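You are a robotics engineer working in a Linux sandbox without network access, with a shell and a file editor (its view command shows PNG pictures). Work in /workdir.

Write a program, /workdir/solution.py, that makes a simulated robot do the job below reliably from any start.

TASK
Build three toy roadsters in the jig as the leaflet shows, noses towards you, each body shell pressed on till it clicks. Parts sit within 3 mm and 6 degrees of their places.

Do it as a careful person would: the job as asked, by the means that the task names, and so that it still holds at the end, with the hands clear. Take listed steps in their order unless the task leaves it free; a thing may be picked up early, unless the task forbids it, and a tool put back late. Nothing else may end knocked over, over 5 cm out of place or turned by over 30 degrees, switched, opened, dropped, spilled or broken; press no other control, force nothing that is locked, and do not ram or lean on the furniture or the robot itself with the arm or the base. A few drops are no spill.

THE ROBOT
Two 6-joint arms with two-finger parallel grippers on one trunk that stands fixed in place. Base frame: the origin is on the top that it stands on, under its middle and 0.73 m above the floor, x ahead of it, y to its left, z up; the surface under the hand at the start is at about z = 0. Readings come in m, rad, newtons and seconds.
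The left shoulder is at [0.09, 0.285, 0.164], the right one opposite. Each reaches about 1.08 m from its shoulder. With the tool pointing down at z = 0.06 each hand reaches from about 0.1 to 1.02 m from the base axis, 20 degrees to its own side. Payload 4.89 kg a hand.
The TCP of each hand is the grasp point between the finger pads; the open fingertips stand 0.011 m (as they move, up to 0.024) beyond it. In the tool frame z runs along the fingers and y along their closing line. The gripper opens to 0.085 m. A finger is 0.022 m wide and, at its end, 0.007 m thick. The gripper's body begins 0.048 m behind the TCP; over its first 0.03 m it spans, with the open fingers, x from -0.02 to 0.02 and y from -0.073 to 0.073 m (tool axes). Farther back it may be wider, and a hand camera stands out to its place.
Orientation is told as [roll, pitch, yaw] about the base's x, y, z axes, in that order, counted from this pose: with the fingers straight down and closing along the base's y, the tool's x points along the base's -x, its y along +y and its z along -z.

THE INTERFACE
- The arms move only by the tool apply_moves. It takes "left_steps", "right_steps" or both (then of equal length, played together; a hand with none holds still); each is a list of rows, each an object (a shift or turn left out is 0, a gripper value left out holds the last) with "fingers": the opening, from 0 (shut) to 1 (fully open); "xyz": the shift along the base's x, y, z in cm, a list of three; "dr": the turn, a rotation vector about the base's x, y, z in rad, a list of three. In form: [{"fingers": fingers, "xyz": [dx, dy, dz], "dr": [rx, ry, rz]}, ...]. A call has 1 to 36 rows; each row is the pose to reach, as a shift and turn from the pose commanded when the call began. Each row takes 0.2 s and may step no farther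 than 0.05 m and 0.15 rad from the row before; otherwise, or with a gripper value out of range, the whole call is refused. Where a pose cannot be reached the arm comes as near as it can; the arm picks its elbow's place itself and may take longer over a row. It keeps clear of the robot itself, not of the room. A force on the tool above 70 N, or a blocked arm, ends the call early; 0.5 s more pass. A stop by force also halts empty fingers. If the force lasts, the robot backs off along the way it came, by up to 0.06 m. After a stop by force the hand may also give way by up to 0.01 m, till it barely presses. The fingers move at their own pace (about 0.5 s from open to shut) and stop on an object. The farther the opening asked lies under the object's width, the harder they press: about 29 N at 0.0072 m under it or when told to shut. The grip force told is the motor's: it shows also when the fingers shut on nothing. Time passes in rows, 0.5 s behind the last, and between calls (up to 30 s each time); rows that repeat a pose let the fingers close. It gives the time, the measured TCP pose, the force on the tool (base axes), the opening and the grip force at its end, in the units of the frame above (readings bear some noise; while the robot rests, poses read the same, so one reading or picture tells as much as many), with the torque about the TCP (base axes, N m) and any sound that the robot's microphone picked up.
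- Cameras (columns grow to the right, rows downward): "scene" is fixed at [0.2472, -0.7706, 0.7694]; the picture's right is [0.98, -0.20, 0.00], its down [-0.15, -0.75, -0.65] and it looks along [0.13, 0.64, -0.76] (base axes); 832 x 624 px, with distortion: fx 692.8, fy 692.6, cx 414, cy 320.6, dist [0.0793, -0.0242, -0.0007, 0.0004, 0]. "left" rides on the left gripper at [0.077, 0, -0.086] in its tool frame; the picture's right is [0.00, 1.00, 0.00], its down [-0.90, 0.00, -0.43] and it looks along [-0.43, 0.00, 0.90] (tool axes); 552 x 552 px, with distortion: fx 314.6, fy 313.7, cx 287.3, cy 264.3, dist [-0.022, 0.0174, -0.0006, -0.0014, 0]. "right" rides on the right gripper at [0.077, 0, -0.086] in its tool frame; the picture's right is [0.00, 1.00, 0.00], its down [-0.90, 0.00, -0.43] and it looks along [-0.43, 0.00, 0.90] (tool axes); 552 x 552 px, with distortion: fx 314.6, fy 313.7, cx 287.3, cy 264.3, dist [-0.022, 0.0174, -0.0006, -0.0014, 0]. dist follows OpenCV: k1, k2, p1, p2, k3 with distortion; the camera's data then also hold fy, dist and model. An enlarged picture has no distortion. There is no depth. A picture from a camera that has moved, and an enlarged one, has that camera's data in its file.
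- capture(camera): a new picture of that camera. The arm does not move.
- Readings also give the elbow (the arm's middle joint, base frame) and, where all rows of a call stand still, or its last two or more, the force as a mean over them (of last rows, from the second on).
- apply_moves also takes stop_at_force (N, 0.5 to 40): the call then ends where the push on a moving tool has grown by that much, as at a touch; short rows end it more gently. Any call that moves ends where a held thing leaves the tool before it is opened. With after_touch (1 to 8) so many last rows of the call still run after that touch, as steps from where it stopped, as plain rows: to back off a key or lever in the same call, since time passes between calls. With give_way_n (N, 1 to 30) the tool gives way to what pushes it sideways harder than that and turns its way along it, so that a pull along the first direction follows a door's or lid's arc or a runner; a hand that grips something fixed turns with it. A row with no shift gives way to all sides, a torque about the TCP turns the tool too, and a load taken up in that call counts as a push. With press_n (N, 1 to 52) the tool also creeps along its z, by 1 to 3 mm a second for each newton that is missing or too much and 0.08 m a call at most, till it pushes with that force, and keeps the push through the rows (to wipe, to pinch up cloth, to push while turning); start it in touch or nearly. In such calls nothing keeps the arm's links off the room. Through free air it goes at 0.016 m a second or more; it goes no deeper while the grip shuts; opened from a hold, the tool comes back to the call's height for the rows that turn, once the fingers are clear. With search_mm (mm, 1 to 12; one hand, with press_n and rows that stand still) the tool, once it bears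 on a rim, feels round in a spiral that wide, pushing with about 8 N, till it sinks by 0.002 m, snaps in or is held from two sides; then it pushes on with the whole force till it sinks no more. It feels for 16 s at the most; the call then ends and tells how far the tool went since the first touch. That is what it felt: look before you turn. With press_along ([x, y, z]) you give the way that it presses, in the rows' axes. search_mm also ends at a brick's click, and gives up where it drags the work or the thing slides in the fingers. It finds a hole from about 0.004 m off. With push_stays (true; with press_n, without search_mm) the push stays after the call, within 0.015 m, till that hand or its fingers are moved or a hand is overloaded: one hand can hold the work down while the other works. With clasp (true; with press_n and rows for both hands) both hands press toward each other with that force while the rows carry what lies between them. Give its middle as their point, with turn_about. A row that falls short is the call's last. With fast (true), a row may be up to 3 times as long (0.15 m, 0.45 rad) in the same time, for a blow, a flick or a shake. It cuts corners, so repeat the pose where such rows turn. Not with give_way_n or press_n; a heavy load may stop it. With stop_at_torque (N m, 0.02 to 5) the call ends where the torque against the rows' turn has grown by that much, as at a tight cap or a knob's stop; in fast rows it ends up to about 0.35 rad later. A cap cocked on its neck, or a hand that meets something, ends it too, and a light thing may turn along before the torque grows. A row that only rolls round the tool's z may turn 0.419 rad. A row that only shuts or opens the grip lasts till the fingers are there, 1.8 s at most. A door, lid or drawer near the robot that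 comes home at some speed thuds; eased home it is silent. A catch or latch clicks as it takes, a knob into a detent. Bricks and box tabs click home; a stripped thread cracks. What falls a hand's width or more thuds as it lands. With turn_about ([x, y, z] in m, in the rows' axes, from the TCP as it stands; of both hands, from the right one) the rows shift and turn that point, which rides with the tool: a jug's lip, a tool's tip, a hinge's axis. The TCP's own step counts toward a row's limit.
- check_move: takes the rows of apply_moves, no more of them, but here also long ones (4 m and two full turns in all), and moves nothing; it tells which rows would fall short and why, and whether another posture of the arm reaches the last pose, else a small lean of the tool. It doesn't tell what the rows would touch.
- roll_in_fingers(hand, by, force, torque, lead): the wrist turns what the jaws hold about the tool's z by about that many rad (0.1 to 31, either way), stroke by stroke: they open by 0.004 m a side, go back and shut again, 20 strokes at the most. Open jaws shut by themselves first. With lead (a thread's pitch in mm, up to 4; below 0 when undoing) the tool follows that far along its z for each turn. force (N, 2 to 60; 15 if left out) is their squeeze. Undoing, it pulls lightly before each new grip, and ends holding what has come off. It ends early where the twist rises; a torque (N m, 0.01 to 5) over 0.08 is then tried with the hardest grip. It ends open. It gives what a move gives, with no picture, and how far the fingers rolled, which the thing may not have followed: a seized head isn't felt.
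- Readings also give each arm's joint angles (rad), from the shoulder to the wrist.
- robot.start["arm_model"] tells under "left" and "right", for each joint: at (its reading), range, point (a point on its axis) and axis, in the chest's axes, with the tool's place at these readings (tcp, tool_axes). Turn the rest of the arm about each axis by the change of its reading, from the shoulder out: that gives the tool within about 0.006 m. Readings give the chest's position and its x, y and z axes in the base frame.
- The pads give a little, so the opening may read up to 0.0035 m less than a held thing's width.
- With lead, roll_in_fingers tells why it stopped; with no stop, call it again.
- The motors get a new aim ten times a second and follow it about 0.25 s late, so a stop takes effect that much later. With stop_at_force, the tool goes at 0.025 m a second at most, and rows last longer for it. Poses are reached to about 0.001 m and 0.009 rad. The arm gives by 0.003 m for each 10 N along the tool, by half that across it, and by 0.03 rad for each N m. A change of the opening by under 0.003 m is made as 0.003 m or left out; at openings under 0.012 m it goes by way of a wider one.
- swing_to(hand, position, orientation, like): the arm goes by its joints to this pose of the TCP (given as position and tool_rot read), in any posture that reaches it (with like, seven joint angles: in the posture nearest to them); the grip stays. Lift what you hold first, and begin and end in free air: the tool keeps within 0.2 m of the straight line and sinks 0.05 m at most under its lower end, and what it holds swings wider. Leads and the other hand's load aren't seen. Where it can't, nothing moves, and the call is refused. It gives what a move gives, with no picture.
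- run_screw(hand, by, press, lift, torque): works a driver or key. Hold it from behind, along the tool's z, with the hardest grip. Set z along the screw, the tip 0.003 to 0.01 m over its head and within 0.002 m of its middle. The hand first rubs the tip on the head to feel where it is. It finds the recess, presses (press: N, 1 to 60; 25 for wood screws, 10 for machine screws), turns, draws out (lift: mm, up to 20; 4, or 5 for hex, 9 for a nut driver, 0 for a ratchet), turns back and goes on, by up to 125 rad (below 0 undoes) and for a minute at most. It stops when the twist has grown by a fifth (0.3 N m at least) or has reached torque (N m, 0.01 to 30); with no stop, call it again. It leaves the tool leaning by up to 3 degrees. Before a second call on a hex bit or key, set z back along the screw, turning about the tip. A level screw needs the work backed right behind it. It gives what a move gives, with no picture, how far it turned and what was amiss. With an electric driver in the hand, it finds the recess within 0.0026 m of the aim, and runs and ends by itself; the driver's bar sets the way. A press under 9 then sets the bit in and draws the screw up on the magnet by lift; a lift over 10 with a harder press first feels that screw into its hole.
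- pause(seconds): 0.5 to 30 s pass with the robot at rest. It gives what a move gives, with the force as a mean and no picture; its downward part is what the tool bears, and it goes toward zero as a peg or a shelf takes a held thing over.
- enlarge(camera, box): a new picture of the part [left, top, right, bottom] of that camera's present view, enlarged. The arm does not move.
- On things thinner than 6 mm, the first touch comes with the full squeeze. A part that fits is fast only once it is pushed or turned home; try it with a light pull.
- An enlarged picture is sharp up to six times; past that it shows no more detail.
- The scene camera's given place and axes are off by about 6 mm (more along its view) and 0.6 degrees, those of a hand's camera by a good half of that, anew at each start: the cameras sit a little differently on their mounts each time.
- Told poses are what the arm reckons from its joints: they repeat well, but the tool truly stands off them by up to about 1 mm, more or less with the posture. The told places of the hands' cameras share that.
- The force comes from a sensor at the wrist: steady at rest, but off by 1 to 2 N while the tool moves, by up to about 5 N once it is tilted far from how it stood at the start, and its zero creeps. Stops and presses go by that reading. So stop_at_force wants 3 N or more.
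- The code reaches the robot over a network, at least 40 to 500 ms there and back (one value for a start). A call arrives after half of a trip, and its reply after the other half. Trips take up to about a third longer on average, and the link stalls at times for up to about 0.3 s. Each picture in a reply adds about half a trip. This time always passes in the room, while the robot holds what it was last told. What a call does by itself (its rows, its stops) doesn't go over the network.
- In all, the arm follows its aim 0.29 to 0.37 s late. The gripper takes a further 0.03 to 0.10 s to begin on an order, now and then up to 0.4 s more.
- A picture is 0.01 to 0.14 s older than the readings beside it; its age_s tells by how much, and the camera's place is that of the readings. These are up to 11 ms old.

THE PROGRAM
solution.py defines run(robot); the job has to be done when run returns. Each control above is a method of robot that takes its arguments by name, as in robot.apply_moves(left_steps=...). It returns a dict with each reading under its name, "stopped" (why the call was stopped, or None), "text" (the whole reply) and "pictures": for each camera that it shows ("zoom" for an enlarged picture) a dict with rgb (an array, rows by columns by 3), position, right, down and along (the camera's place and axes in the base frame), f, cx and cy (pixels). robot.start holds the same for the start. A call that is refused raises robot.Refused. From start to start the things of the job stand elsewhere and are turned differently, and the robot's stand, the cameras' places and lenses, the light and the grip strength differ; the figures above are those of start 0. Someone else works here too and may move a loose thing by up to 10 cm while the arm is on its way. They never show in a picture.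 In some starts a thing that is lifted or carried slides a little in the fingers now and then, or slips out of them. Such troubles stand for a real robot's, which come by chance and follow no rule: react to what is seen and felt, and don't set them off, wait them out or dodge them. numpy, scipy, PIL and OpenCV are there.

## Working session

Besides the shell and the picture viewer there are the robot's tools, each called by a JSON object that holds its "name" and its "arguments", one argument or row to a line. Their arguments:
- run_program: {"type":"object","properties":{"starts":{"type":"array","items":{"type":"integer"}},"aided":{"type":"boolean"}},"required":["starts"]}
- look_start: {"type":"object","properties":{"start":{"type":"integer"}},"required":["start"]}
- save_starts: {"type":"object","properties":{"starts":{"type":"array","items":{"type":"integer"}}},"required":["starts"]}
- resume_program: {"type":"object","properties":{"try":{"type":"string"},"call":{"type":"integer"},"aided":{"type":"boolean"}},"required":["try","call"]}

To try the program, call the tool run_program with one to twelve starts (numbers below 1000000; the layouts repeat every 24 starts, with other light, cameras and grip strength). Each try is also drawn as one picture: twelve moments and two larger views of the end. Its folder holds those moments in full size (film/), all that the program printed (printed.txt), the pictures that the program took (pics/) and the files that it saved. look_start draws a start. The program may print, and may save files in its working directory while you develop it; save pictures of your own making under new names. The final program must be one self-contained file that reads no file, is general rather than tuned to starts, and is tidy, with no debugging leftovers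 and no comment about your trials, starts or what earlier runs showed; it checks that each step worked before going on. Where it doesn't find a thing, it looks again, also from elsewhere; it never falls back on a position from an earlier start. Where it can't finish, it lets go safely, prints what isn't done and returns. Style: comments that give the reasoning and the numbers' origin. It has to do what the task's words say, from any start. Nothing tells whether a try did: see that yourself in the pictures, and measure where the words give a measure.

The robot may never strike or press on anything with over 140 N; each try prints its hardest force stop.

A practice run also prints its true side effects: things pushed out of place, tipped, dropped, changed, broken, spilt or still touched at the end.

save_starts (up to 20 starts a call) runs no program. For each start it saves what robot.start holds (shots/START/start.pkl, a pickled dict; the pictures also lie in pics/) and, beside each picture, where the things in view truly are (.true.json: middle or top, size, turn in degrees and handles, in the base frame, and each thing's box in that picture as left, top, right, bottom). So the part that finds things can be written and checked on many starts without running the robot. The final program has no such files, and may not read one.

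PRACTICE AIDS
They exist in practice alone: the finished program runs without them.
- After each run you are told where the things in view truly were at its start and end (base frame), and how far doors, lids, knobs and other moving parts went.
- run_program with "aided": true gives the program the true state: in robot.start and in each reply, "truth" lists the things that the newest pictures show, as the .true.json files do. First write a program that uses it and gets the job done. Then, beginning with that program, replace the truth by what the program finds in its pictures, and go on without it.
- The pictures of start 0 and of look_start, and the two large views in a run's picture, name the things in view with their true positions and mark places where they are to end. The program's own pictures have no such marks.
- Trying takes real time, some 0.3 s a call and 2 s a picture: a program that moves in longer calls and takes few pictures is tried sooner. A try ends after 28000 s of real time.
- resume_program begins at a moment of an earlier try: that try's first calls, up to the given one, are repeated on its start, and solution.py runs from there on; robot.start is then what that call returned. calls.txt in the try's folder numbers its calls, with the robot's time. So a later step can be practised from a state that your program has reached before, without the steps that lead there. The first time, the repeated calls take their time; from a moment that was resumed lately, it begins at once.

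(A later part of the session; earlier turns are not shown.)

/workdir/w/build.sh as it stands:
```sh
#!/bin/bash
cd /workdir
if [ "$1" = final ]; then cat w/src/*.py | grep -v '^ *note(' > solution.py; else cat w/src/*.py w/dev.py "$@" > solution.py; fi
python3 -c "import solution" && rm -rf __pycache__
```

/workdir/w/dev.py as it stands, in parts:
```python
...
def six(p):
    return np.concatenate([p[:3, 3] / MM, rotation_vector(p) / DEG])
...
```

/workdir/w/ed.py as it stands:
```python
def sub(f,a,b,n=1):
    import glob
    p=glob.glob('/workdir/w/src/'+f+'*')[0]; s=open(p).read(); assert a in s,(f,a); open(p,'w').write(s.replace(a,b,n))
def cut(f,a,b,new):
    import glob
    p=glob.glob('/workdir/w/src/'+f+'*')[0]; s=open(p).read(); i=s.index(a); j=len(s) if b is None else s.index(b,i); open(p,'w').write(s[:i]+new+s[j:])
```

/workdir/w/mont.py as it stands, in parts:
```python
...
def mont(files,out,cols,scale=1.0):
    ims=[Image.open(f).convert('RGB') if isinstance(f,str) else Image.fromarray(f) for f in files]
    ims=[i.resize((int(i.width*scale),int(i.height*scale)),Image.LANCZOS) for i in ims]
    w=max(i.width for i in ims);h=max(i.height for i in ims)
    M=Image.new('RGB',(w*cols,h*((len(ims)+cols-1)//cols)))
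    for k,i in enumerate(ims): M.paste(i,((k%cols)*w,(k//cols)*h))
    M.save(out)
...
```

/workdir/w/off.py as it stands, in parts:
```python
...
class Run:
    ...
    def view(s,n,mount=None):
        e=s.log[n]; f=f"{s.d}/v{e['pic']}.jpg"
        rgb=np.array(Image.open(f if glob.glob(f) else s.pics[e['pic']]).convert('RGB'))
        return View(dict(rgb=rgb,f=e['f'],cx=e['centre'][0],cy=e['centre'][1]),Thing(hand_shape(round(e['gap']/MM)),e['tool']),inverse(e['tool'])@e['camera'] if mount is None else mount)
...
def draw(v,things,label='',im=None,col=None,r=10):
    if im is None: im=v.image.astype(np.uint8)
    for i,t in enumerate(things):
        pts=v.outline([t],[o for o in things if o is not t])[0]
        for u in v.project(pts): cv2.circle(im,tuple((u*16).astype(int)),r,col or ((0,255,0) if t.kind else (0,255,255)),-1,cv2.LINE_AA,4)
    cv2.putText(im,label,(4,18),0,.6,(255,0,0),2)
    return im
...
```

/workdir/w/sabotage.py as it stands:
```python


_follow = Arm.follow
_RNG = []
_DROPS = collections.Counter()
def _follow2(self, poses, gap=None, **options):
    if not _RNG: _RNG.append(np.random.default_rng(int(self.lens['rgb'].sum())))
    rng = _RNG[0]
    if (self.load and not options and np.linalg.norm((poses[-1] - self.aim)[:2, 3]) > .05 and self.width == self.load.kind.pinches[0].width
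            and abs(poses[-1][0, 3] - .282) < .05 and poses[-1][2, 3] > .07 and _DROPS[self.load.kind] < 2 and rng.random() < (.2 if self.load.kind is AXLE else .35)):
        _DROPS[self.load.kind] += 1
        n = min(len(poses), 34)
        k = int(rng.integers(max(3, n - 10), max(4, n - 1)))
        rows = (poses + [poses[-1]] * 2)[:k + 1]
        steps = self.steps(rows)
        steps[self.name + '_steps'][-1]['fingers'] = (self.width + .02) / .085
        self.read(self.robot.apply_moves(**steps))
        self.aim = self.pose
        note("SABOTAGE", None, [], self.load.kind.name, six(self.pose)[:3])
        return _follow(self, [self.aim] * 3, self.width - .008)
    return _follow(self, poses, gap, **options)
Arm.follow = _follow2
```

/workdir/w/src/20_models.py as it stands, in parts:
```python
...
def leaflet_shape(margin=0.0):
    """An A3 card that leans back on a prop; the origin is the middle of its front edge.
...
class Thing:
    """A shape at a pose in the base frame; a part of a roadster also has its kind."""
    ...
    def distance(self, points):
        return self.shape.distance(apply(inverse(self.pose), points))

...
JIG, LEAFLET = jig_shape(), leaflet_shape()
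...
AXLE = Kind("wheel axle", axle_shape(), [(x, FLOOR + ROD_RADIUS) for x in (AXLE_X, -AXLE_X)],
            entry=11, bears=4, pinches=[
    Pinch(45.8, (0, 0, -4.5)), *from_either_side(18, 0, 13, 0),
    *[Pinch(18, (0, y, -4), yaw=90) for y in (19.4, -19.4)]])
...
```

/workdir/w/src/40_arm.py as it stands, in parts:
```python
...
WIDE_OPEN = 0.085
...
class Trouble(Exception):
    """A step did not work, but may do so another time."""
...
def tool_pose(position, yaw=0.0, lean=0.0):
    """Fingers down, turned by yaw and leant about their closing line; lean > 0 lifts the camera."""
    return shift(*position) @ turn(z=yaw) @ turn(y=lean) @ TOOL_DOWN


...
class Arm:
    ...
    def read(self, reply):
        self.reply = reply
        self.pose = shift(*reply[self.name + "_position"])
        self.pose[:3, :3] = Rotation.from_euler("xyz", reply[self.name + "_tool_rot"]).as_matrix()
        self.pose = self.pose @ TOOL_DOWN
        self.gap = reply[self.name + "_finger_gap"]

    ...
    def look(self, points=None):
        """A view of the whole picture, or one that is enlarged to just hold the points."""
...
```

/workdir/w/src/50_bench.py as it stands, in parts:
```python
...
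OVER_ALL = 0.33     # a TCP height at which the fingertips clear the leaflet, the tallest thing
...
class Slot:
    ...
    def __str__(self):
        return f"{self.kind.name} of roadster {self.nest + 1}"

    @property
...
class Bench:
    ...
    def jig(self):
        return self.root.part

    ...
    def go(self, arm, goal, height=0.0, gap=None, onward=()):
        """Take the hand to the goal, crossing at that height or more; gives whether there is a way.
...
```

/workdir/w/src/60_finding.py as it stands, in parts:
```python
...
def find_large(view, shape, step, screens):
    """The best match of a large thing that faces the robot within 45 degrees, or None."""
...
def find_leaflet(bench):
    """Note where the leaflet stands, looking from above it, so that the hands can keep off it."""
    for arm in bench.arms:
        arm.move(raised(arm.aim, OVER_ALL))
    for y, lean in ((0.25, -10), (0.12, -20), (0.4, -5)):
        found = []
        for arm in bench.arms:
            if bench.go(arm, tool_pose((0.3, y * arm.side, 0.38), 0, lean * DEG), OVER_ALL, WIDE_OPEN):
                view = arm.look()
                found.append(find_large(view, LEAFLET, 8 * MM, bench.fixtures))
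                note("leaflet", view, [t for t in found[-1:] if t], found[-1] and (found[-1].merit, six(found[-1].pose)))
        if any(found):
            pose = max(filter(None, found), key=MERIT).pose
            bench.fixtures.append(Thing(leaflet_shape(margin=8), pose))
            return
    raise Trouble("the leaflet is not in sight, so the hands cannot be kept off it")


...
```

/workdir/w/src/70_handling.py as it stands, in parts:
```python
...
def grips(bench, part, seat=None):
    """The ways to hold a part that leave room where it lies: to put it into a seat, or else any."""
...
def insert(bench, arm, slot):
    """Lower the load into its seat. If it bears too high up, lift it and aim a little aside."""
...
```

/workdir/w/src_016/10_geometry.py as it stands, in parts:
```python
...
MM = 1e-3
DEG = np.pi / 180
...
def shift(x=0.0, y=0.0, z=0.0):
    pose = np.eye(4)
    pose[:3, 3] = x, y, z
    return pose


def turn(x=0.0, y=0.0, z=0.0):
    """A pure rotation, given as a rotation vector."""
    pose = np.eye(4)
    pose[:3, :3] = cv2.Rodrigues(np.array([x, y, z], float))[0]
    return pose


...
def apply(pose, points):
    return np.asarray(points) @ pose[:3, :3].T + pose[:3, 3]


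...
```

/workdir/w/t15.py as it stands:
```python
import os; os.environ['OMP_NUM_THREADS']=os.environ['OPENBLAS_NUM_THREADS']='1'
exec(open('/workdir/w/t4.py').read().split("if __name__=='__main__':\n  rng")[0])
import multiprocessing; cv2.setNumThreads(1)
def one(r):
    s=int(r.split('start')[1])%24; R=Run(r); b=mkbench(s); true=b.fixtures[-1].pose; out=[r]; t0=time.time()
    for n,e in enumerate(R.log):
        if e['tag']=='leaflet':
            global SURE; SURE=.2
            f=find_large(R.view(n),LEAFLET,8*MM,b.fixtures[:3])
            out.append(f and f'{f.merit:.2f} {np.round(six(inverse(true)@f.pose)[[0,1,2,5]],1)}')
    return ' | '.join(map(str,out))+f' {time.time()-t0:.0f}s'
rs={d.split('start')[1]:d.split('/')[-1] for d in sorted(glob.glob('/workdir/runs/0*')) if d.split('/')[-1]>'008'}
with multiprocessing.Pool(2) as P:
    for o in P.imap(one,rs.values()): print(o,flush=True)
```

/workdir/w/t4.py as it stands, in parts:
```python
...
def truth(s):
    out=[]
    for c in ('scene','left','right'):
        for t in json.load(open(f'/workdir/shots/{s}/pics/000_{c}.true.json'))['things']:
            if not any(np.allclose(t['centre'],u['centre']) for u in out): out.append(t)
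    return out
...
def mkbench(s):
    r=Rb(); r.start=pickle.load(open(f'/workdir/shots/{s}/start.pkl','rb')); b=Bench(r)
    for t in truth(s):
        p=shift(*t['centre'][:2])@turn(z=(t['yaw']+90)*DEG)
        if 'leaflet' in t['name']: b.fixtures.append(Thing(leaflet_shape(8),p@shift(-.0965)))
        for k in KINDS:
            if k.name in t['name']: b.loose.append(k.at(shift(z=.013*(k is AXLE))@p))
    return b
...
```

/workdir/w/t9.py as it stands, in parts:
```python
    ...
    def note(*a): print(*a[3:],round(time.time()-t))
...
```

View /workdir/w/a.png

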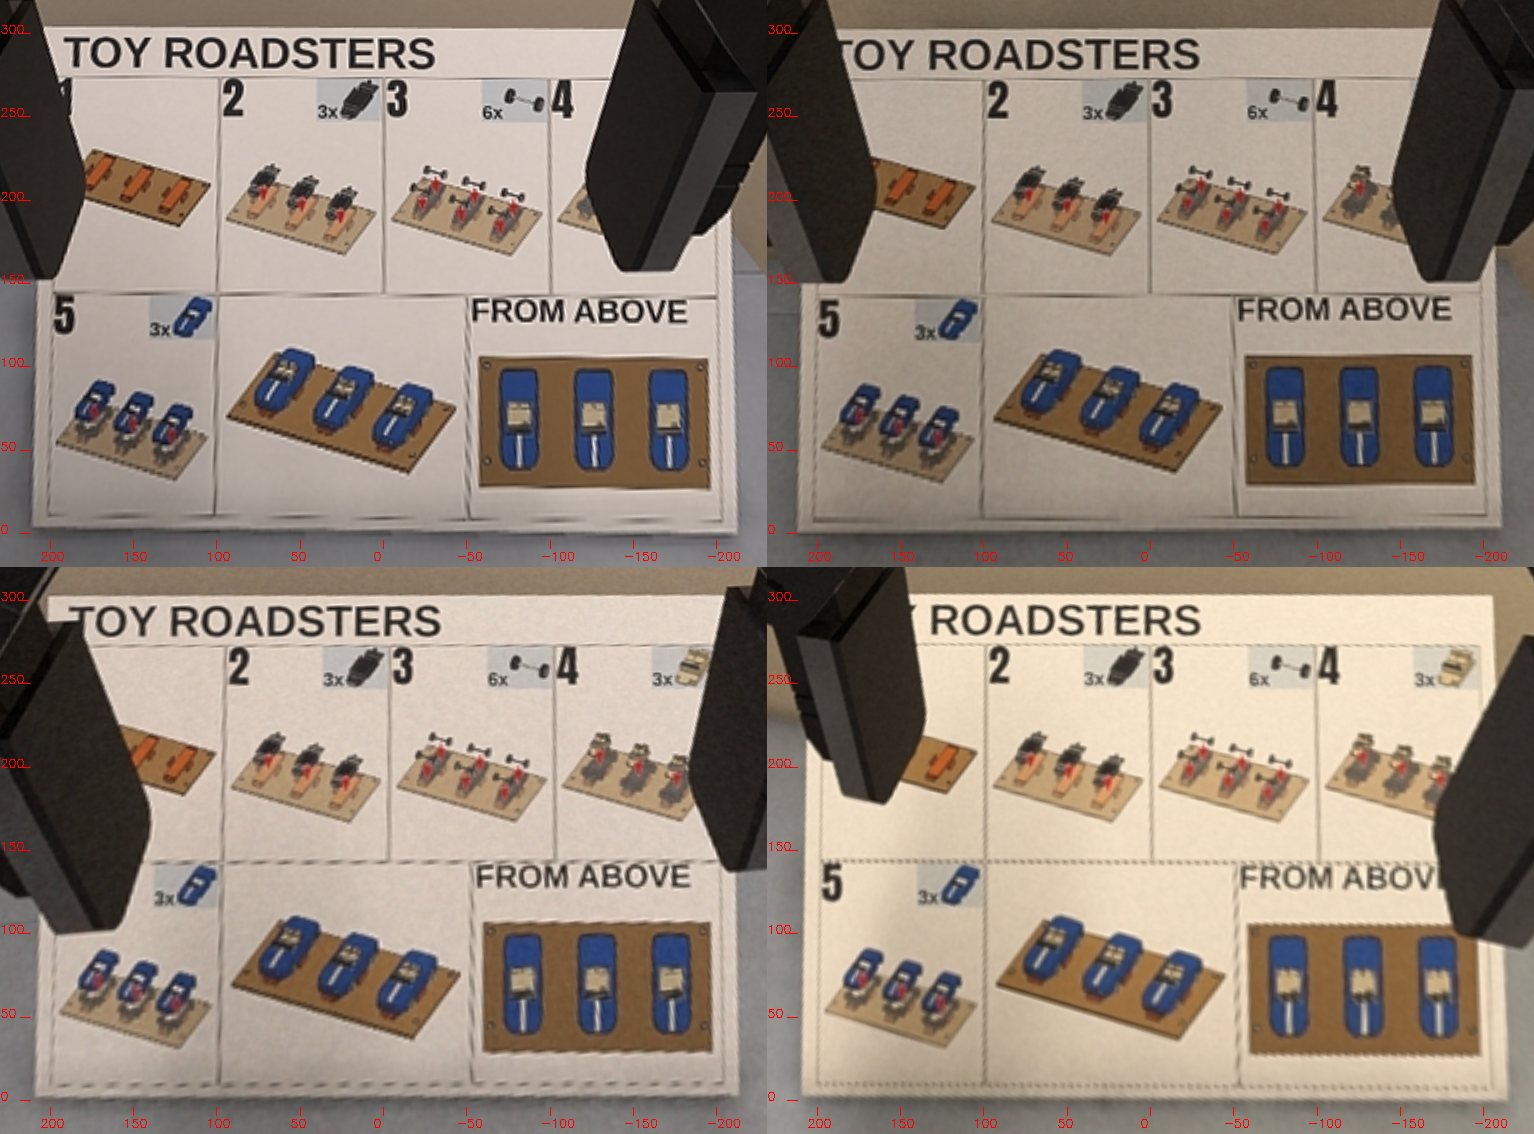

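```bash
cd /workdir && sed -i "s/if d.split('\/')\[-1\]>'008'}/if d.split('\/')[-1]>'011' and os.path.exists(d+'\/log.pkl')}/" w/t15.py && python3 w/t15.py; grep -c leaflet shots/2/pics/*.true.json
```

```text
013_start1 | 0.75 [-2.4  3.7 -3.8 -0.8] | 0.23 [386.5 262.5  -2.7 -19.1] 7s
011_start14 | 0.75 [-1.1 -4.6  1.5 -0.6] | 0.21 [-18.4 283.3  -2.3  28.7] 7s
013_start16 | 0.73 [ 3.2 -0.5  1.7  0.3] | 0.28 [274.7 401.    0.7   5. ] 7s
011_start2 | 0.62 [ 364.5 -804.6    0.3    7.3] | 0.30 [593.2  51.8   3.8  -1.9] 7s
013_start20 | 0.78 [ 4.3 -4.2  2.4  0.2] | 0.24 [348.3 836.5  -4.1  -1.3] 7s
011_start3 | 0.74 [ 2.7 -2.3  2.8 -0.3] | 0.22 [-304.2  189.5    1.    12.7] 7s
013_start11 | 0.74 [-2.6 -1.5 -1.4  0.1] | 0.25 [262.7 886.    0.5   2.1] 7s
013_start19 | 0.77 [3.3 2.2 0.8 0.3] | 0.22 [-273.7  126.7   -0.5   11.8] 7s
013_start6 | 0.81 [-4.1  5.   2.9 -0.4] | 0.23 [127.3 864.4  -1.9   9.8] 7s
016_start10 | 0.73 [ 1.6  1.7 -4.4 -0.4] | 0.26 [144.3 436.3   1.9  14.3] 7s
016_start12 | 0.73 [ 5.4 -1.1 -3.2 -0.2] | 0.26 [221.2 378.5  -0.9  -0.8] 7s
014_start13 | 0.73 [ 4.   1.9 -3.4  0.2] | 0.22 [-196.5  289.8   -2.2   -6.2] 7s
016_start4 | 0.79 [ 1.9 -3.5  0.3 -0.4] | 0.29 [-327.9  164.8   -1.6    6.7] 7s
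014_start5 | 0.75 [ 4.9 -3.   1.3 -0.1] | 0.26 [-34.5 847.   -4.7  20.2] 7s
016_start8 | 0.81 [ 0.9 -6.3 -2.6 -0.8] | 0.24 [ 87.1 836.   -3.3  13.6] 7s
016_start15 | 0.75 [ 3.6  0.8 -3.8 -0.7] | None 7s
016_start17 | 0.79 [-0.6  0.2 -0.4 -0.3] | None 7s
016_start18 | 0.74 [ 2.8 -5.8  0.8 -1.4] | 0.42 [216.9 758.   -6.4   1.4] 7s
016_start22 | 0.79 [ 7.  -6.5  5.   0.5] | 0.25 [201.6 818.5  -5.6  -0.5] 7s
shots/2/pics/000_left.true.json:0
shots/2/pics/000_right.true.json:0
shots/2/pics/000_scene.true.json:0
```

```bash
cd /workdir && cat > w/t16.py <<'E'
exec(open('/workdir/w/t4.py').read().split("if __name__=='__main__':\n  rng")[0])
R=Run('011_start2'); b=mkbench(2); v=R.view(0); f=find_large(v,LEAFLET,8*MM,b.fixtures[:3]); print(six(f.pose),f.middle,[t for t in R.log[0]['truth'] if 'leaf' in t['name']])
R2=Run('016_start18'); v2=R2.view(0)
mont([draw(v,[f]),draw(v2,[find_large(v2,LEAFLET,8*MM,b.fixtures[:3])])],'/workdir/w/a.png',2,.9)
E
python3 w/t16.py
```

```text
[ 424.54 -384.65    0.31    1.27    0.11    7.26] [ 0.52 -0.38  0.13] []
```

View /workdir/w/a.png

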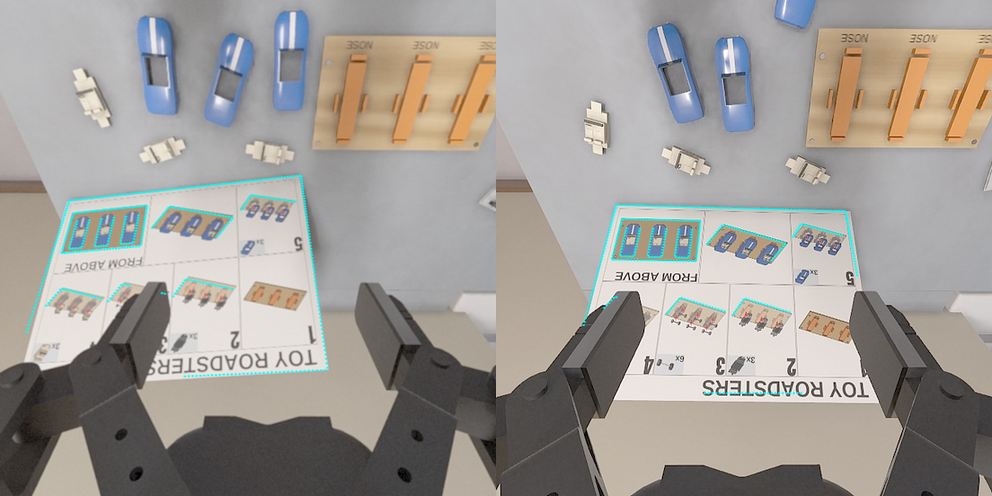

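```bash
cd /workdir && python3 - <<'E'
import sys; sys.path.insert(0,'w')
from ed import *
cut('60','    for y, lean in ((0.25, -10)','    raise Trouble("the leaflet','''    for (y, lean), arm in itertools.product(((0.25, -10), (0.12, -20), (0.4, -5)), bench.arms):
        if bench.go(arm, tool_pose((0.3, y * arm.side, 0.38), 0, lean * DEG), OVER_ALL, WIDE_OPEN):
            view = arm.look()
            leaflet = find_large(view, LEAFLET, 8 * MM, bench.fixtures)
            note("leaflet", view, [t for t in [leaflet] if t], leaflet and (leaflet.merit, six(leaflet.pose)))
            if leaflet:
                # The margin is for the camera's mount, which is not yet calibrated.
                bench.fixtures.append(Thing(leaflet_shape(margin=8), leaflet.pose))
                return
''')
sub('50','''        return f"{self.kind.name} of roadster {self.nest + 1}"
''','''        end = ("front ", "", "rear ")[int(np.sign(self.seat[0, 3])) + 1]
        return f"{end}{self.kind.name} of roadster {self.nest + 1}"
''')
open('w/src/00_head.py','w').write('''"""Build three toy roadsters in the jig, noses towards the robot.

The leaflet's steps are taken in order: three chassis into the nests, six wheel axles into their
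slots, three seat tubs, and three body shells, each pressed down until its click is heard.

Everything is found by fitting edge models to pictures from the hands' cameras, whose mounts are
first calibrated on the jig. Each part is seen from close by before it is gripped, again in the
fingers together with its seat, and once more after it has been let go. A part that has been moved
or has slipped is looked for anew; one that cannot be put in as it lies is first laid down upright.
"""

''')
E
cat > w/t17.py <<'E'
import os; os.environ['OMP_NUM_THREADS']=os.environ['OPENBLAS_NUM_THREADS']='1'
exec(open('/workdir/w/t4.py').read().split("if __name__=='__main__':\n  rng")[0])
import multiprocessing
def one(s):
    rng=np.random.default_rng(s); b=mkbench(s); out=[]
    if s==2: b.fixtures.append(Thing(leaflet_shape(8),shift(.4245,-.3846)@turn(z=7.3*DEG)))
    j=[t for t in truth(s) if 'jig' in t['name']]
    y=j[0]['centre'][1] if j else 0
    for p in b.loose:
        home=p.pose
        for trial in range(1 if p.kind is AXLE else 3):
            if trial:
                a=rng.uniform(0,7); p.pose=shift(*rng.uniform(.05,.1)*np.array([np.cos(a),np.sin(a)]))@home
                if any(o.distance(apply(p.pose,p.shape.points)).min()<.004 for o in b.loose+b.fixtures if o is not p): continue
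            g=next(grips(b,p,shift(.28,y,.016)),None); way='direct'
            if not g: g=next(grips(b,p),None); way='interim' if g else 'NONE'
            out.append((min(trial,1),way,s,p.kind.name,np.round(six(p.pose)[[0,1,5]])))
        p.pose=home
    return out
with multiprocessing.Pool(2) as P: A=sum(P.map(one,range(24)),[])
print(collections.Counter(a[:2] for a in A))
for a in A:
    if a[1]=='NONE' or a[:2]==(0,'interim'): print(a)
E
time python3 w/t17.py; w/build.sh w/sabotage.py
```

```text
Counter({(0, 'direct'): 344, (1, 'direct'): 201, (1, 'interim'): 10, (0, 'interim'): 3, (1, 'NONE'): 2})
(1, 'NONE', 14, 'seat tub', array([ 129., -502.,   20.]))
(0, 'interim', 16, 'chassis', array([152., 324.,   0.]))
(0, 'interim', 17, 'seat tub', array([ 128., -289.,   -7.]))
(0, 'interim', 20, 'seat tub', array([ 118., -301.,  -33.]))
(1, 'NONE', 20, 'seat tub', array([  38., -312.,  -33.]))
real	0m4.960s
user	0m9.225s
sys	0m0.123s
```

{"name": "run_program", "arguments": {
  "starts": [4,22,16,20,23,2,25,33],
  "aided": true
}}

```text
start 4: the program ran to its end; ended at 890 s after 376 calls; force stops 0; side effects: none; picture: runs/017_start4/film.png
truly, at the start (base frame, m): roadster chassis middle [0.272, 0.26, 0.007], turned -93.0 degrees; wheel axle middle [0.486, 0.345, 0.013], turned -18.0 degrees; wheel axle middle [0.476, 0.314, 0.013], turned -18.0 degrees; seat tub middle [0.438, -0.124, 0.013], turned 10.0 degrees; roadster chassis middle [0.179, 0.331, 0.007], turned -76.0 degrees; wheel axle middle [0.466, 0.284, 0.013], turned -18.0 degrees; wheel axle middle [0.456, 0.253, 0.013], turned -18.0 degrees; seat tub middle [0.365, -0.167, 0.013], turned 28.0 degrees; roadster chassis middle [0.233, 0.433, 0.007], turned -77.0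 degrees; wheel axle middle [0.446, 0.223, 0.013], turned -18.0 degrees; wheel axle middle [0.436, 0.192, 0.013], turned -18.0 degrees; seat tub middle [0.373, -0.314, 0.013], turned -93.0 degrees; body shell middle [0.147, -0.095, 0.015], turned -99.0 degrees; body shell middle [0.193, -0.295, 0.015], turned -93.0 degrees; roadster leaflet middle [0.598, -0.223, 0.133], turned -97.0 degrees; axle rack middle [0.461, 0.269, 0.004], turned -108.0 degrees
truly, at the end (base frame, m): roadster chassis middle [0.281, -0.018, 0.021], turned -90.0 degrees; wheel axle middle [0.249, 0.069, 0.018], turned -90.0 degrees; wheel axle middle [0.315, 0.157, 0.018], turned -90.0 degrees; seat tub middle [0.282, 0.158, 0.03], turned -90.0 degrees; wheel axle middle [0.249, 0.157, 0.018], turned 89.0 degrees; wheel axle middle [0.315, 0.069, 0.018], turned -90.0 degrees; seat tub middle [0.282, 0.07, 0.03], turned -90.0 degrees; roadster chassis middle [0.281, 0.069, 0.021], turned -90.0 degrees; wheel axle middle [0.248, -0.018, 0.018], turned -90.0 degrees; wheel axle middle [0.314, -0.017, 0.018], turned -90.0 degrees; seat tub middle [0.281, -0.018, 0.03], turned -91.0 degrees; body shell middle [0.281, -0.018, 0.031], turned -90.0 degrees; body shell middle [0.281, 0.069, 0.031], turned -90.0 degrees; body shell middle [0.282, 0.157, 0.031], turned -90.0 degrees
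Trying again: the chassis slipped out of the fingers.
Trying again: the chassis slipped out of the fingers.
Trying again: the wheel axle slipped out of the fingers.
Trying again: the wheel axle slipped out of the fingers.
Three roadsters stand in the jig.
END 890s sim, 1494s real

start 22: the program ran to its end; ended at 1687 s after 487 calls; force stops 0; side effects: none; picture: runs/017_start22/film.png
truly, at the start (base frame, m): roadster chassis middle [0.146, 0.206, 0.007], turned -98.0 degrees; wheel axle middle [0.423, 0.375, 0.013], turned -4.0 degrees; wheel axle middle [0.42, 0.343, 0.013], turned -4.0 degrees; seat tub middle [0.395, -0.141, 0.013], turned -32.0 degrees; roadster chassis middle [0.293, 0.209, 0.007], turned -107.0 degrees; wheel axle middle [0.418, 0.311, 0.013], turned -4.0 degrees; wheel axle middle [0.415, 0.279, 0.013], turned -4.0 degrees; seat tub middle [0.409, -0.306, 0.013], turned -26.0 degrees; roadster chassis middle [0.201, 0.37, 0.007], turned -121.0 degrees; wheel axle middle [0.413, 0.247, 0.013], turned -4.0 degrees; wheel axle middle [0.41, 0.215, 0.013], turned -4.0 degrees; seat tub middle [0.362, -0.424, 0.013], turned -112.0 degrees; body shell middle [0.248, -0.173, 0.015], turned -104.0 degrees; body shell middle [0.258, -0.253, 0.015], turned -94.0 degrees; body shell middle [0.242, -0.325, 0.015], turned -90.0 degrees; roadster leaflet middle [0.587, -0.257, 0.133], turned -90.0 degrees
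truly, at the end (base frame, m): roadster chassis middle [0.281, 0.019, 0.021], turned -90.0 degrees; wheel axle middle [0.315, 0.019, 0.018], turned -89.0 degrees; wheel axle middle [0.315, 0.108, 0.018], turned 88.0 degrees; seat tub middle [0.281, -0.069, 0.03], turned -90.0 degrees; wheel axle middle [0.249, 0.109, 0.018], turned -92.0 degrees; wheel axle middle [0.248, -0.069, 0.018], turned -91.0 degrees; seat tub middle [0.282, 0.108, 0.03], turned -92.0 degrees; roadster chassis middle [0.281, 0.108, 0.021], turned -92.0 degrees; wheel axle middle [0.314, -0.069, 0.018], turned -90.0 degrees; wheel axle middle [0.248, 0.02, 0.018], turned -90.0 degrees; seat tub middle [0.282, 0.019, 0.03], turned -90.0 degrees; body shell middle [0.281, -0.069, 0.031], turned -90.0 degrees; body shell middle [0.281, 0.019, 0.031], turned -91.0 degrees; body shell middle [0.282, 0.063, 0.027], turned 87.0 degrees
Trying again: the chassis slipped out of the fingers.
Trying again: the chassis slipped out of the fingers.
Trying again: the wheel axle slipped out of the fingers.
Trying again: the seat tub slipped out of the fingers.
Trying again: the seat tub slipped out of the fingers.
Trying again: the body shell slipped out of the fingers.
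Trying again: the body shell slipped out of the fingers.
Stopped: no body shell is to be found within reach.
Not done: the body shell of roadster 3 is not in.
END 1687s sim, 3336s real

start 16: the program ran to its end; ended at 1713 s after 595 calls; force stops 0; side effects: none; picture: runs/017_start16/film.png
truly, at the start (base frame, m): roadster chassis middle [0.209, 0.152, 0.007], turned -74.0 degrees; wheel axle middle [0.391, 0.333, 0.013], turned -10.0 degrees; wheel axle middle [0.386, 0.302, 0.013], turned -10.0 degrees; seat tub middle [0.37, -0.241, 0.013], turned -3.0 degrees; roadster chassis middle [0.239, 0.22, 0.007], turned -89.0 degrees; wheel axle middle [0.381, 0.27, 0.013], turned -10.0 degrees; wheel axle middle [0.375, 0.239, 0.013], turned -10.0 degrees; seat tub middle [0.359, -0.339, 0.013], turned -5.0 degrees; roadster chassis middle [0.152, 0.324, 0.007], turned -90.0 degrees; wheel axle middle [0.37, 0.207, 0.013], turned -10.0 degrees; wheel axle middle [0.365, 0.176, 0.013], turned -10.0 degrees; seat tub middle [0.332, -0.48, 0.013], turned -64.0 degrees; body shell middle [0.27, -0.212, 0.015], turned -87.0 degrees; body shell middle [0.247, -0.296, 0.015], turned -89.0 degrees; body shell middle [0.189, -0.39, 0.015], turned -92.0 degrees; roadster leaflet middle [0.547, -0.337, 0.133], turned -94.0 degrees
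truly, at the end (base frame, m): wheel axle middle [0.249, -0.031, 0.018], turned -90.0 degrees; wheel axle middle [0.249, -0.119, 0.018], turned -90.0 degrees; seat tub middle [0.283, -0.031, 0.03], turned -90.0 degrees; wheel axle middle [0.314, 0.057, 0.018], turned -90.0 degrees; wheel axle middle [0.315, -0.119, 0.018], turned -90.0 degrees; seat tub middle [0.283, -0.118, 0.03], turned -90.0 degrees; roadster chassis middle [0.281, 0.058, 0.021], turned -90.0 degrees; wheel axle middle [0.316, -0.031, 0.018], turned -89.0 degrees; wheel axle middle [0.248, 0.057, 0.019], turned -90.0 degrees; seat tub middle [0.282, 0.058, 0.03], turned -91.0 degrees; body shell middle [0.281, -0.118, 0.031], turned -90.0 degrees; body shell middle [0.281, -0.031, 0.031], turned -90.0 degrees; body shell middle [0.268, 0.018, 0.029], turned -95.0 degrees
Trying again: the chassis slipped out of the fingers.
Trying again: the chassis slipped out of the fingers.
Trying again: the wheel axle slipped out of the fingers.
Trying again: the seat tub slipped out of the fingers.
Trying again: the seat tub slipped out of the fingers.
Trying again: the body shell slipped out of the fingers.
Trying again: the fingers met something beside the body shell.
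Trying again: the fingers met something beside the body shell.
Trying again: the fingers met something beside the body shell.
Trying again: the fingers met something beside the body shell.
Trying again: the fingers met something beside the body shell.
Trying again: the fingers met something beside the body shell.
Trying again: the fingers met something beside the body shell.
Trying again: the fingers met something beside the body shell.
Trying again: the fingers met something beside the body shell.
Trying again: the fingers met something beside the body shell.
Trying again: the fingers met something beside the body shell.
Stopped: the body shell of roadster 3 failed 12 times.
Not done: the body shell of roadster 3 is not in.
END 1713s sim, 3547s real

start 20: the program ran to its end; ended at 1346 s after 543 calls; force stops 0; side effects: none; picture: runs/017_start20/film.png
truly, at the start (base frame, m): roadster chassis middle [0.17, 0.242, 0.007], turned -83.0 degrees; wheel axle middle [0.447, 0.33, 0.013], turned 17.0 degrees; wheel axle middle [0.456, 0.299, 0.013], turned 17.0 degrees; seat tub middle [0.375, -0.112, 0.013], turned -22.0 degrees; roadster chassis middle [0.301, 0.329, 0.007], turned -67.0 degrees; wheel axle middle [0.465, 0.269, 0.013], turned 17.0 degrees; wheel axle middle [0.475, 0.238, 0.013], turned 17.0 degrees; seat tub middle [0.36, -0.273, 0.013], turned 15.0 degrees; roadster chassis middle [0.272, 0.436, 0.007], turned -113.0 degrees; wheel axle middle [0.484, 0.207, 0.013], turned 17.0 degrees; wheel axle middle [0.493, 0.177, 0.013], turned 17.0 degrees; seat tub middle [0.118, -0.301, 0.013], turned -123.0 degrees; body shell middle [0.234, -0.112, 0.015], turned -92.0 degrees; body shell middle [0.231, -0.203,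 0.015], turned -87.0 degrees; body shell middle [0.233, -0.279, 0.015], turned -92.0 degrees; roadster leaflet middle [0.539, -0.282, 0.133], turned -83.0 degrees
truly, at the end (base frame, m): roadster chassis middle [0.281, 0.07, 0.021], turned -90.0 degrees; wheel axle middle [0.249, 0.07, 0.018], turned -91.0 degrees; wheel axle middle [0.316, 0.157, 0.018], turned -90.0 degrees; seat tub middle [0.283, 0.07, 0.03], turned -90.0 degrees; roadster chassis middle [0.281, -0.018, 0.021], turned -90.0 degrees; wheel axle middle [0.25, 0.158, 0.018], turned -90.0 degrees; wheel axle middle [0.315, 0.069, 0.018], turned -90.0 degrees; seat tub middle [0.283, -0.018, 0.03], turned -90.0 degrees; roadster chassis middle [0.281, 0.158, 0.021], turned -90.0 degrees; wheel axle middle [0.249, -0.018, 0.018], turned -90.0 degrees; wheel axle middle [0.316, -0.018, 0.018], turned -91.0 degrees; seat tub middle [0.283, 0.157, 0.03], turned -90.0 degrees; body shell middle [0.281, 0.07, 0.031], turned -90.0 degrees; body shell middle [0.281, -0.018, 0.031], turned -90.0 degrees; body shell middle [0.281, 0.158, 0.031], turned -90.0 degrees
Trying again: the chassis slipped out of the fingers.
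Trying again: the chassis slipped out of the fingers.
Trying again: the wheel axle slipped out of the fingers.
Trying again: the seat tub slipped out of the fingers.
Trying again: the seat tub slipped out of the fingers.
Trying again: the seat tub slipped out of the fingers.
Trying again: the body shell slipped out of the fingers.
Three roadsters stand in the jig.
END 1346s sim, 2668s real

start 23: the program ran to its end; ended at 1436 s after 536 calls; force stops 0; side effects: none; picture: runs/017_start23/film.png
truly, at the start (base frame, m): roadster chassis middle [0.126, 0.138, 0.007], turned -47.0 degrees; wheel axle middle [0.416, 0.34, 0.013], turned -19.0 degrees; wheel axle middle [0.405, 0.31, 0.013], turned -19.0 degrees; seat tub middle [0.372, -0.227, 0.013], turned -12.0 degrees; roadster chassis middle [0.177, 0.233, 0.007], turned -94.0 degrees; wheel axle middle [0.394, 0.28, 0.013], turned -19.0 degrees; wheel axle middle [0.384, 0.25, 0.013], turned -19.0 degrees; seat tub middle [0.351, -0.371, 0.013], turned -13.0 degrees; roadster chassis middle [0.18, 0.331, 0.007], turned -90.0 degrees; wheel axle middle [0.373, 0.22, 0.013], turned -19.0 degrees; wheel axle middle [0.363, 0.189, 0.013], turned -19.0 degrees; seat tub middle [0.288, -0.473, 0.013], turned -77.0 degrees; body shell middle [0.246, -0.211, 0.015], turned -86.0 degrees; body shell middle [0.236, -0.287, 0.015], turned -88.0 degrees; body shell middle [0.21, -0.382, 0.015], turned -100.0 degrees; roadster leaflet middle [0.526, -0.379, 0.133], turned -95.0 degrees
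truly, at the end (base frame, m): roadster chassis middle [0.281, -0.03, 0.021], turned -90.0 degrees; wheel axle middle [0.316, -0.03, 0.018], turned -90.0 degrees; wheel axle middle [0.315, -0.118, 0.018], turned -90.0 degrees; seat tub middle [0.282, -0.118, 0.03], turned -90.0 degrees; wheel axle middle [0.316, 0.058, 0.018], turned -90.0 degrees; wheel axle middle [0.249, -0.118, 0.018], turned -91.0 degrees; seat tub middle [0.283, 0.058, 0.03], turned -90.0 degrees; wheel axle middle [0.249, -0.03, 0.018], turned -90.0 degrees; wheel axle middle [0.25, 0.058, 0.018], turned 90.0 degrees; seat tub middle [0.283, -0.03, 0.03], turned -90.0 degrees; body shell middle [0.281, -0.118, 0.031], turned -90.0 degrees; body shell middle [0.281, -0.03, 0.031], turned -90.0 degrees; body shell middle [0.282, 0.058, 0.031], turned -91.0 degrees
Trying again: the chassis slipped out of the fingers.
Trying again: the chassis slipped out of the fingers.
Trying again: the wheel axle slipped out of the fingers.
Trying again: the wheel axle slipped out of the fingers.
Trying again: the seat tub slipped out of the fingers.
Trying again: the seat tub slipped out of the fingers.
Trying again: the body shell slipped out of the fingers.
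Trying again: the body shell slipped out of the fingers.
Three roadsters stand in the jig.
END 1436s sim, 2618s real

start 2: the program ran to its end; ended at 460 s after 154 calls; force stops 0; side effects: none; picture: runs/017_start2/film.png
truly, at the start (base frame, m): roadster chassis middle [0.155, 0.148, 0.007], turned -58.0 degrees; wheel axle middle [0.493, 0.326, 0.013], turned -24.0 degrees; wheel axle middle [0.48, 0.297, 0.013], turned -24.0 degrees; seat tub middle [0.355, -0.232, 0.013], turned -9.0 degrees; roadster chassis middle [0.292, 0.188, 0.007], turned -109.0 degrees; wheel axle middle [0.467, 0.267, 0.013], turned -24.0 degrees; wheel axle middle [0.454, 0.238, 0.013], turned -24.0 degrees; seat tub middle [0.354, -0.406, 0.013], turned 18.0 degrees; roadster chassis middle [0.248, 0.329, 0.007], turned -59.0 degrees; wheel axle middle [0.441, 0.209, 0.013], turned -24.0 degrees; wheel axle middle [0.429, 0.18, 0.013], turned -24.0 degrees; seat tub middle [0.279, -0.493, 0.013], turned -78.0 degrees; body shell middle [0.234, -0.209, 0.015], turned -89.0 degrees; body shell middle [0.257, -0.294, 0.015], turned -111.0 degrees; body shell middle [0.241, -0.389, 0.015], turned -94.0 degrees; axle rack middle [0.461, 0.253, 0.004], turned -114.0 degrees
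truly, at the end (base frame, m): roadster chassis middle [0.204, 0.211, 0.007], turned 87.0 degrees; wheel axle middle [0.493, 0.326, 0.013], turned -24.0 degrees; wheel axle middle [0.48, 0.297, 0.013], turned -24.0 degrees; seat tub middle [0.355, -0.232, 0.013], turned -9.0 degrees; roadster chassis middle [0.281, -0.118, 0.021], turned -90.0 degrees; wheel axle middle [0.467, 0.267, 0.013], turned -24.0 degrees; wheel axle middle [0.454, 0.238, 0.013], turned -24.0 degrees; seat tub middle [0.354, -0.406, 0.013], turned 18.0 degrees; roadster chassis middle [0.281, -0.03, 0.021], turned -90.0 degrees; wheel axle middle [0.441, 0.209, 0.013], turned -24.0 degrees; wheel axle middle [0.429, 0.18, 0.013], turned -24.0 degrees; seat tub middle [0.279, -0.493, 0.013], turned -78.0 degrees; body shell middle [0.234, -0.209, 0.015], turned -89.0 degrees; body shell middle [0.257, -0.294, 0.015], turned -111.0 degrees; body shell middle [0.241, -0.389, 0.015], turned -94.0 degrees; axle rack middle [0.461, 0.253, 0.004], turned -114.0 degrees
Trying again: the chassis slipped out of the fingers.
Trying again: the fingers did not get hold of the chassis as planned.
Trying again: the chassis slipped out of the fingers.
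Trying again: the right arm finds no way to its rest.
Trying again: the right arm finds no way to its rest.
Trying again: the right arm finds no way to its rest.
Trying again: the right arm finds no way to its rest.
Trying again: the right arm finds no way to its rest.
Trying again: the right arm finds no way to its rest.
Trying again: the right arm finds no way to its rest.
Trying again: the right arm finds no way to its rest.
Trying again: the right arm finds no way to its rest.
Trying again: the right arm finds no way to its rest.
Trying again: the right arm finds no way to its rest.
Stopped: the chassis of roadster 3 failed 12 times.
The right arm stays where it is: the right arm finds no way to its rest.
Not done: the chassis of roadster 3 is not in; the rear wheel axle of roadster 1 is not in; the front wheel axle of roadster 1 is not in; the rear wheel axle of roadster 2 is not in; the front wheel axle of roadster 2 is not in; the rear wheel axle of roadster 3 is not in; the front wheel axle of roadster 3 is not in; the seat tub of roadster 1 is not in; the seat tub of roadster 2 is not in; the seat tub of roadster 3 is not in; the body shell of roadster 1 is not in; the body shell of roadster 2 is not in; the body shell of roadster 3 is not in.
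END 460s sim, 919s real

start 25: the program ran to its end; ended at 2602 s after 943 calls; force stops 0; side effects: none; picture: runs/017_start25/film.png
truly, at the start (base frame, m): roadster chassis middle [0.227, 0.175, 0.007], turned -94.0 degrees; wheel axle middle [0.354, 0.347, 0.013], turned 3.0 degrees; wheel axle middle [0.356, 0.315, 0.013], turned 3.0 degrees; seat tub middle [0.366, -0.228, 0.013], turned -13.0 degrees; roadster chassis middle [0.215, 0.25, 0.007], turned -94.0 degrees; wheel axle middle [0.358, 0.283, 0.013], turned 3.0 degrees; wheel axle middle [0.36, 0.251, 0.013], turned 3.0 degrees; seat tub middle [0.303, -0.372, 0.013], turned -21.0 degrees; roadster chassis middle [0.24, 0.335, 0.007], turned -114.0 degrees; wheel axle middle [0.361, 0.219, 0.013], turned 3.0 degrees; wheel axle middle [0.363, 0.187, 0.013], turned 3.0 degrees; seat tub middle [0.318, -0.496, 0.013], turned -98.0 degrees; body shell middle [0.119, -0.215, 0.015], turned -88.0 degrees; body shell middle [0.254, -0.263, 0.015], turned -78.0 degrees; body shell middle [0.197, -0.378, 0.015], turned -101.0 degrees; roadster leaflet middle [0.563, -0.296, 0.133], turned -71.0 degrees
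truly, at the end (base frame, m): wheel axle middle [0.249, -0.12, 0.018], turned -89.0 degrees; wheel axle middle [0.249, 0.058, 0.018], turned 90.0 degrees; seat tub middle [0.283, -0.118, 0.03], turned -89.0 degrees; wheel axle middle [0.315, -0.119, 0.018], turned -90.0 degrees; wheel axle middle [0.315, 0.058, 0.018], turned -90.0 degrees; seat tub middle [0.282, -0.03, 0.03], turned -90.0 degrees; roadster chassis middle [0.281, 0.058, 0.021], turned -90.0 degrees; wheel axle middle [0.248, -0.029, 0.018], turned 90.0 degrees; wheel axle middle [0.315, -0.03, 0.018], turned -91.0 degrees; seat tub middle [0.282, 0.058, 0.03], turned -90.0 degrees; body shell middle [0.281, -0.118, 0.031], turned -89.0 degrees; body shell middle [0.281, -0.03, 0.031], turned -89.0 degrees; body shell middle [0.272, -0.118, 0.05], turned -85.0 degrees
Trying again: the chassis slipped out of the fingers.
Trying again: the fingers met something beside the chassis.
Trying again: the wheel axle slipped out of the fingers.
Trying again: the seat tub slipped out of the fingers.
Trying again: the body shell slipped out of the fingers.
Trying again: the body shell slipped out of the fingers.
Trying again: the body shell slipped out of the fingers.
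Trying again: the fingers met something beside the body shell.
Trying again: the fingers met something beside the body shell.
Trying again: the fingers met something beside the body shell.
Trying again: the fingers met something beside the body shell.
Trying again: the body shell is not where it was seen.
Trying again: the body shell is not where it was seen.
Trying again: the body shell is not where it was seen.
Trying again: the body shell is not where it was seen.
Trying again: the body shell is not where it was seen.
Trying again: the body shell is not where it was seen.
Trying again: the body shell is not where it was seen.
Trying again: the body shell is not where it was seen.
Trying again: the body shell is not where it was seen.
Trying again: the body shell is not where it was seen.
Trying again: the body shell is not where it was seen.
Trying again: the body shell is not where it was seen.
Stopped: the body shell of roadster 3 failed 12 times.
Not done: the body shell of roadster 3 is not in.
END 2601s sim, 4864s real

start 33: the program ran to its end; ended at 1595 s after 644 calls; force stops 0; side effects: none; picture: runs/017_start33/film.png
truly, at the start (base frame, m): roadster chassis middle [0.203, 0.246, 0.007], turned -66.0 degrees; wheel axle middle [0.501, 0.365, 0.013], turned 0.0 degrees; wheel axle middle [0.501, 0.333, 0.013], turned 0.0 degrees; seat tub middle [0.346, -0.124, 0.013], turned 15.0 degrees; roadster chassis middle [0.258, 0.331, 0.007], turned -97.0 degrees; wheel axle middle [0.501, 0.301, 0.013], turned 0.0 degrees; wheel axle middle [0.501, 0.269, 0.013], turned 0.0 degrees; seat tub middle [0.345, -0.236, 0.013], turned -11.0 degrees; roadster chassis middle [0.362, 0.429, 0.007], turned -90.0 degrees; wheel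 axle middle [0.501, 0.237, 0.013], turned 0.0 degrees; wheel axle middle [0.501, 0.205, 0.013], turned 0.0 degrees; seat tub middle [0.328, -0.389, 0.013], turned -102.0 degrees; body shell middle [0.212, -0.104, 0.015], turned -92.0 degrees; body shell middle [0.218, -0.17, 0.015], turned -87.0 degrees; body shell middle [0.214, -0.276, 0.015], turned -101.0 degrees; roadster leaflet middle [0.562, -0.208, 0.133], turned -108.0 degrees
truly, at the end (base frame, m): roadster chassis middle [0.282, 0.158, 0.021], turned -90.0 degrees; wheel axle middle [0.249, 0.07, 0.018], turned -91.0 degrees; wheel axle middle [0.316, 0.158, 0.018], turned -90.0 degrees; seat tub middle [0.282, -0.018, 0.03], turned -90.0 degrees; roadster chassis middle [0.281, 0.07, 0.021], turned -90.0 degrees; wheel axle middle [0.315, -0.019, 0.018], turned -90.0 degrees; wheel axle middle [0.315, 0.07, 0.018], turned 90.0 degrees; seat tub middle [0.431, -0.031, 0.011], turned 125.0 degrees; roadster chassis middle [0.281, -0.018, 0.021], turned -90.0 degrees; wheel axle middle [0.249, 0.158, 0.018], turned -90.0 degrees; wheel axle middle [0.249, -0.019, 0.018], turned 90.0 degrees; seat tub middle [0.282, 0.07, 0.03], turned -90.0 degrees; body shell middle [0.209, -0.105, 0.015], turned -92.0 degrees; body shell middle [0.218, -0.17, 0.015], turned -87.0 degrees; body shell middle [0.214, -0.276, 0.015], turned -101.0 degrees
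Trying again: the chassis slipped out of the fingers.
Trying again: the chassis slipped out of the fingers.
Trying again: the wheel axle slipped out of the fingers.
Trying again: the wheel axle slipped out of the fingers.
Trying again: the wheel axle slipped out of the fingers.
Trying again: the seat tub slipped out of the fingers.
Stopped: the seat tub of roadster 3 failed 12 times.
Not done: the seat tub of roadster 3 is not in; the body shell of roadster 1 is not in; the body shell of roadster 2 is not in; the body shell of roadster 3 is not in.
END 1595s sim, 2858s real
```

```bash
cd /workdir && tail -n 75 runs/017_start2/notes.txt | grep -v survey | uniq | head -34 | cut -c1-210
```

```text
[0 c5 6s] leaflet [0.62] (np.float64(0.6173323380961829), array([ 424.62, -384.68,    0.27,    1.27,    0.11,    7.26])) 
[1 c10 18s] jig [0.82] 0.82 [282.7 -27.7 -6.1 0.1 -0.4 -0.2] 
[2 c13 25s] calibrate [0.85] 
[3 c16 29s] calibrate [0.8] 
[4 c19 34s] calibrate [0.9] 
[5 c22 38s] calibrate [0.85] 
[6 c22 38s] mount  right [-2.7 0.6 -6.1 0.1 0.1 -0.4] [281.9 -30.2 0.0 0.0 0.0 0.2] 0.17 
[9 c33 83s] calibrate [0.86] 
[10 c36 87s] calibrate [0.86] 
[11 c39 92s] calibrate [0.9] 
[12 c42 97s] calibrate [0.88] 
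[13 c42 97s] mount  left [2.0 1.0 0.2 0.1 0.1 0.2] [282.2 -30.1 0.0 0.0 0.0 -0.1] 0.08 
[16 c48 126s] grip  left -0.55 pinch 0 [0.0 0.0 0.0] 48.00 [291.7 187.4 0.1 0.0 -0.0 -19.8] 
[17 c51 142s] locate [0.76, 0.0] chassis [292.7 187.5 -0.2 -0.2 -0.1 -19.5] [0.8 0.5 -0.2 -0.2 -0.1 0.3] TRUE [292, 188, 7] y-19 t0
[18 c54 149s] closed  36.00 [-0.2 -0.4 -0.6 0.1 -0.1 -0.1] [0.4, -0.2, 0.6] 28.00 
[19 c55 149s] held [0.81] stayed 0.81 [0.3 -0.0 -0.1 0.0 -0.1 -0.1] 0.81 [0.5 -0.1 -0.4 0.1 -0.4 -0.1] 36.00 TRUE [291, 187, 7] y-19 t0
[20 c57 156s] SABOTAGE  chassis [282.2 -118.1 83.0] 
[21 c58 158s] TROUBLE  chassis of roadster 1 the chassis slipped out of the fingers 
[23 c69 189s] stray0 [0.58, 0.29] 2 TRUE [281, -118, 21] y0 t0
[24 c69 189s] stray [0.66, 0.8] chassis [282.2 -118.0 0.0] 0.63 [281.9 -117.3 14.6 2.9 0.2 0.3] TRUE [281, -118, 21] y0 t0
[25 c69 189s] grip  right -0.18 pinch 0 [0.0 0.0 0.0] 48.00 [281.9 -117.3 14.6 2.9 0.2 0.3] 
[26 c72 222s] locate [0.76, 0.23] chassis [282.3 -117.4 13.9 2.1 -0.0 0.2] [0.4 -0.1 -0.7 -0.8 -0.2 -0.0] TRUE [281, -118, 21] y0 t0
[27 c75 229s] closed  36.00 [-0.2 0.0 -0.5 -0.0 -0.2 0.2] [-0.4, 0.7, 0.5] 28.10 
[28 c76 229s] held [0.73] SLID 0.68 [0.4 -0.1 0.0 -1.0 -0.6 0.2] 0.73 [0.3 -0.2 0.3 -2.4 -0.1 0.1] 36.00 TRUE [281, -118, 21] y0 t0
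[29 c79 233s] held [0.77] stayed 0.77 [0.1 0.0 -0.2 -0.3 -0.1 0.0] 0.77 [0.3 0.1 -0.4 -0.3 -0.2 0.0] 36.00 TRUE [281, -118, 62] y0 t0
[30 c79 233s] over [0.77, 0.74] [0.6 0.6 40.9 -0.6 -0.2 -0.0] jig [-0.1 -0.0 0.4 -0.0 -0.0 0.0] TRUE [281, -118, 62] y0 t0
[31 c81 239s] touch  [0.4 -0.1 -0.3 0.0 -0.0 -0.0] [-0.7, 0.6, 3.5] False 36.00 
[32 c84 242s] seated [0.74, 0.84] chassis of roadster 1 [0.5 -0.3 -0.2 -0.4 -0.1 -0.1] jig [-0.1 0.0 0.2 0.0 0.0 0.1] TRUE [281, -118, 21] y0 t0
[33 c84 242s] grip  right -0.11 pinch 0 [0.0 0.0 0.0] 48.00 [155.8 148.6 0.3 -0.0 0.2 31.9] 
[34 c87 247s] locate [0.75, 0.0] chassis [156.5 149.0 -0.5 -0.0 -0.1 32.1] [0.8 -0.0 -0.8 -0.1 -0.3 0.3] TRUE [155, 148, 7] y32 t0
[35 c90 254s] closed  28.30 [-0.2 0.5 -2.3 -0.2 -0.2 0.1] [-0.5, 0.9, 4.7] 1.00 
[36 c92 258s] TROUBLE  chassis of roadster 2 the fingers did not get hold of the chassis as planned 
[38 c103 286s] stray0 [0.68, 0.6] 2 TRUE [248, 329, 7] y31 t0
[39 c103 286s] stray [0.63, 0.74] chassis [156.1 148.8 0.0] 0.69 [249.3 329.3 -1.1 -0.3 -0.2 30.8] TRUE [248, 329, 7] y31 t0
```

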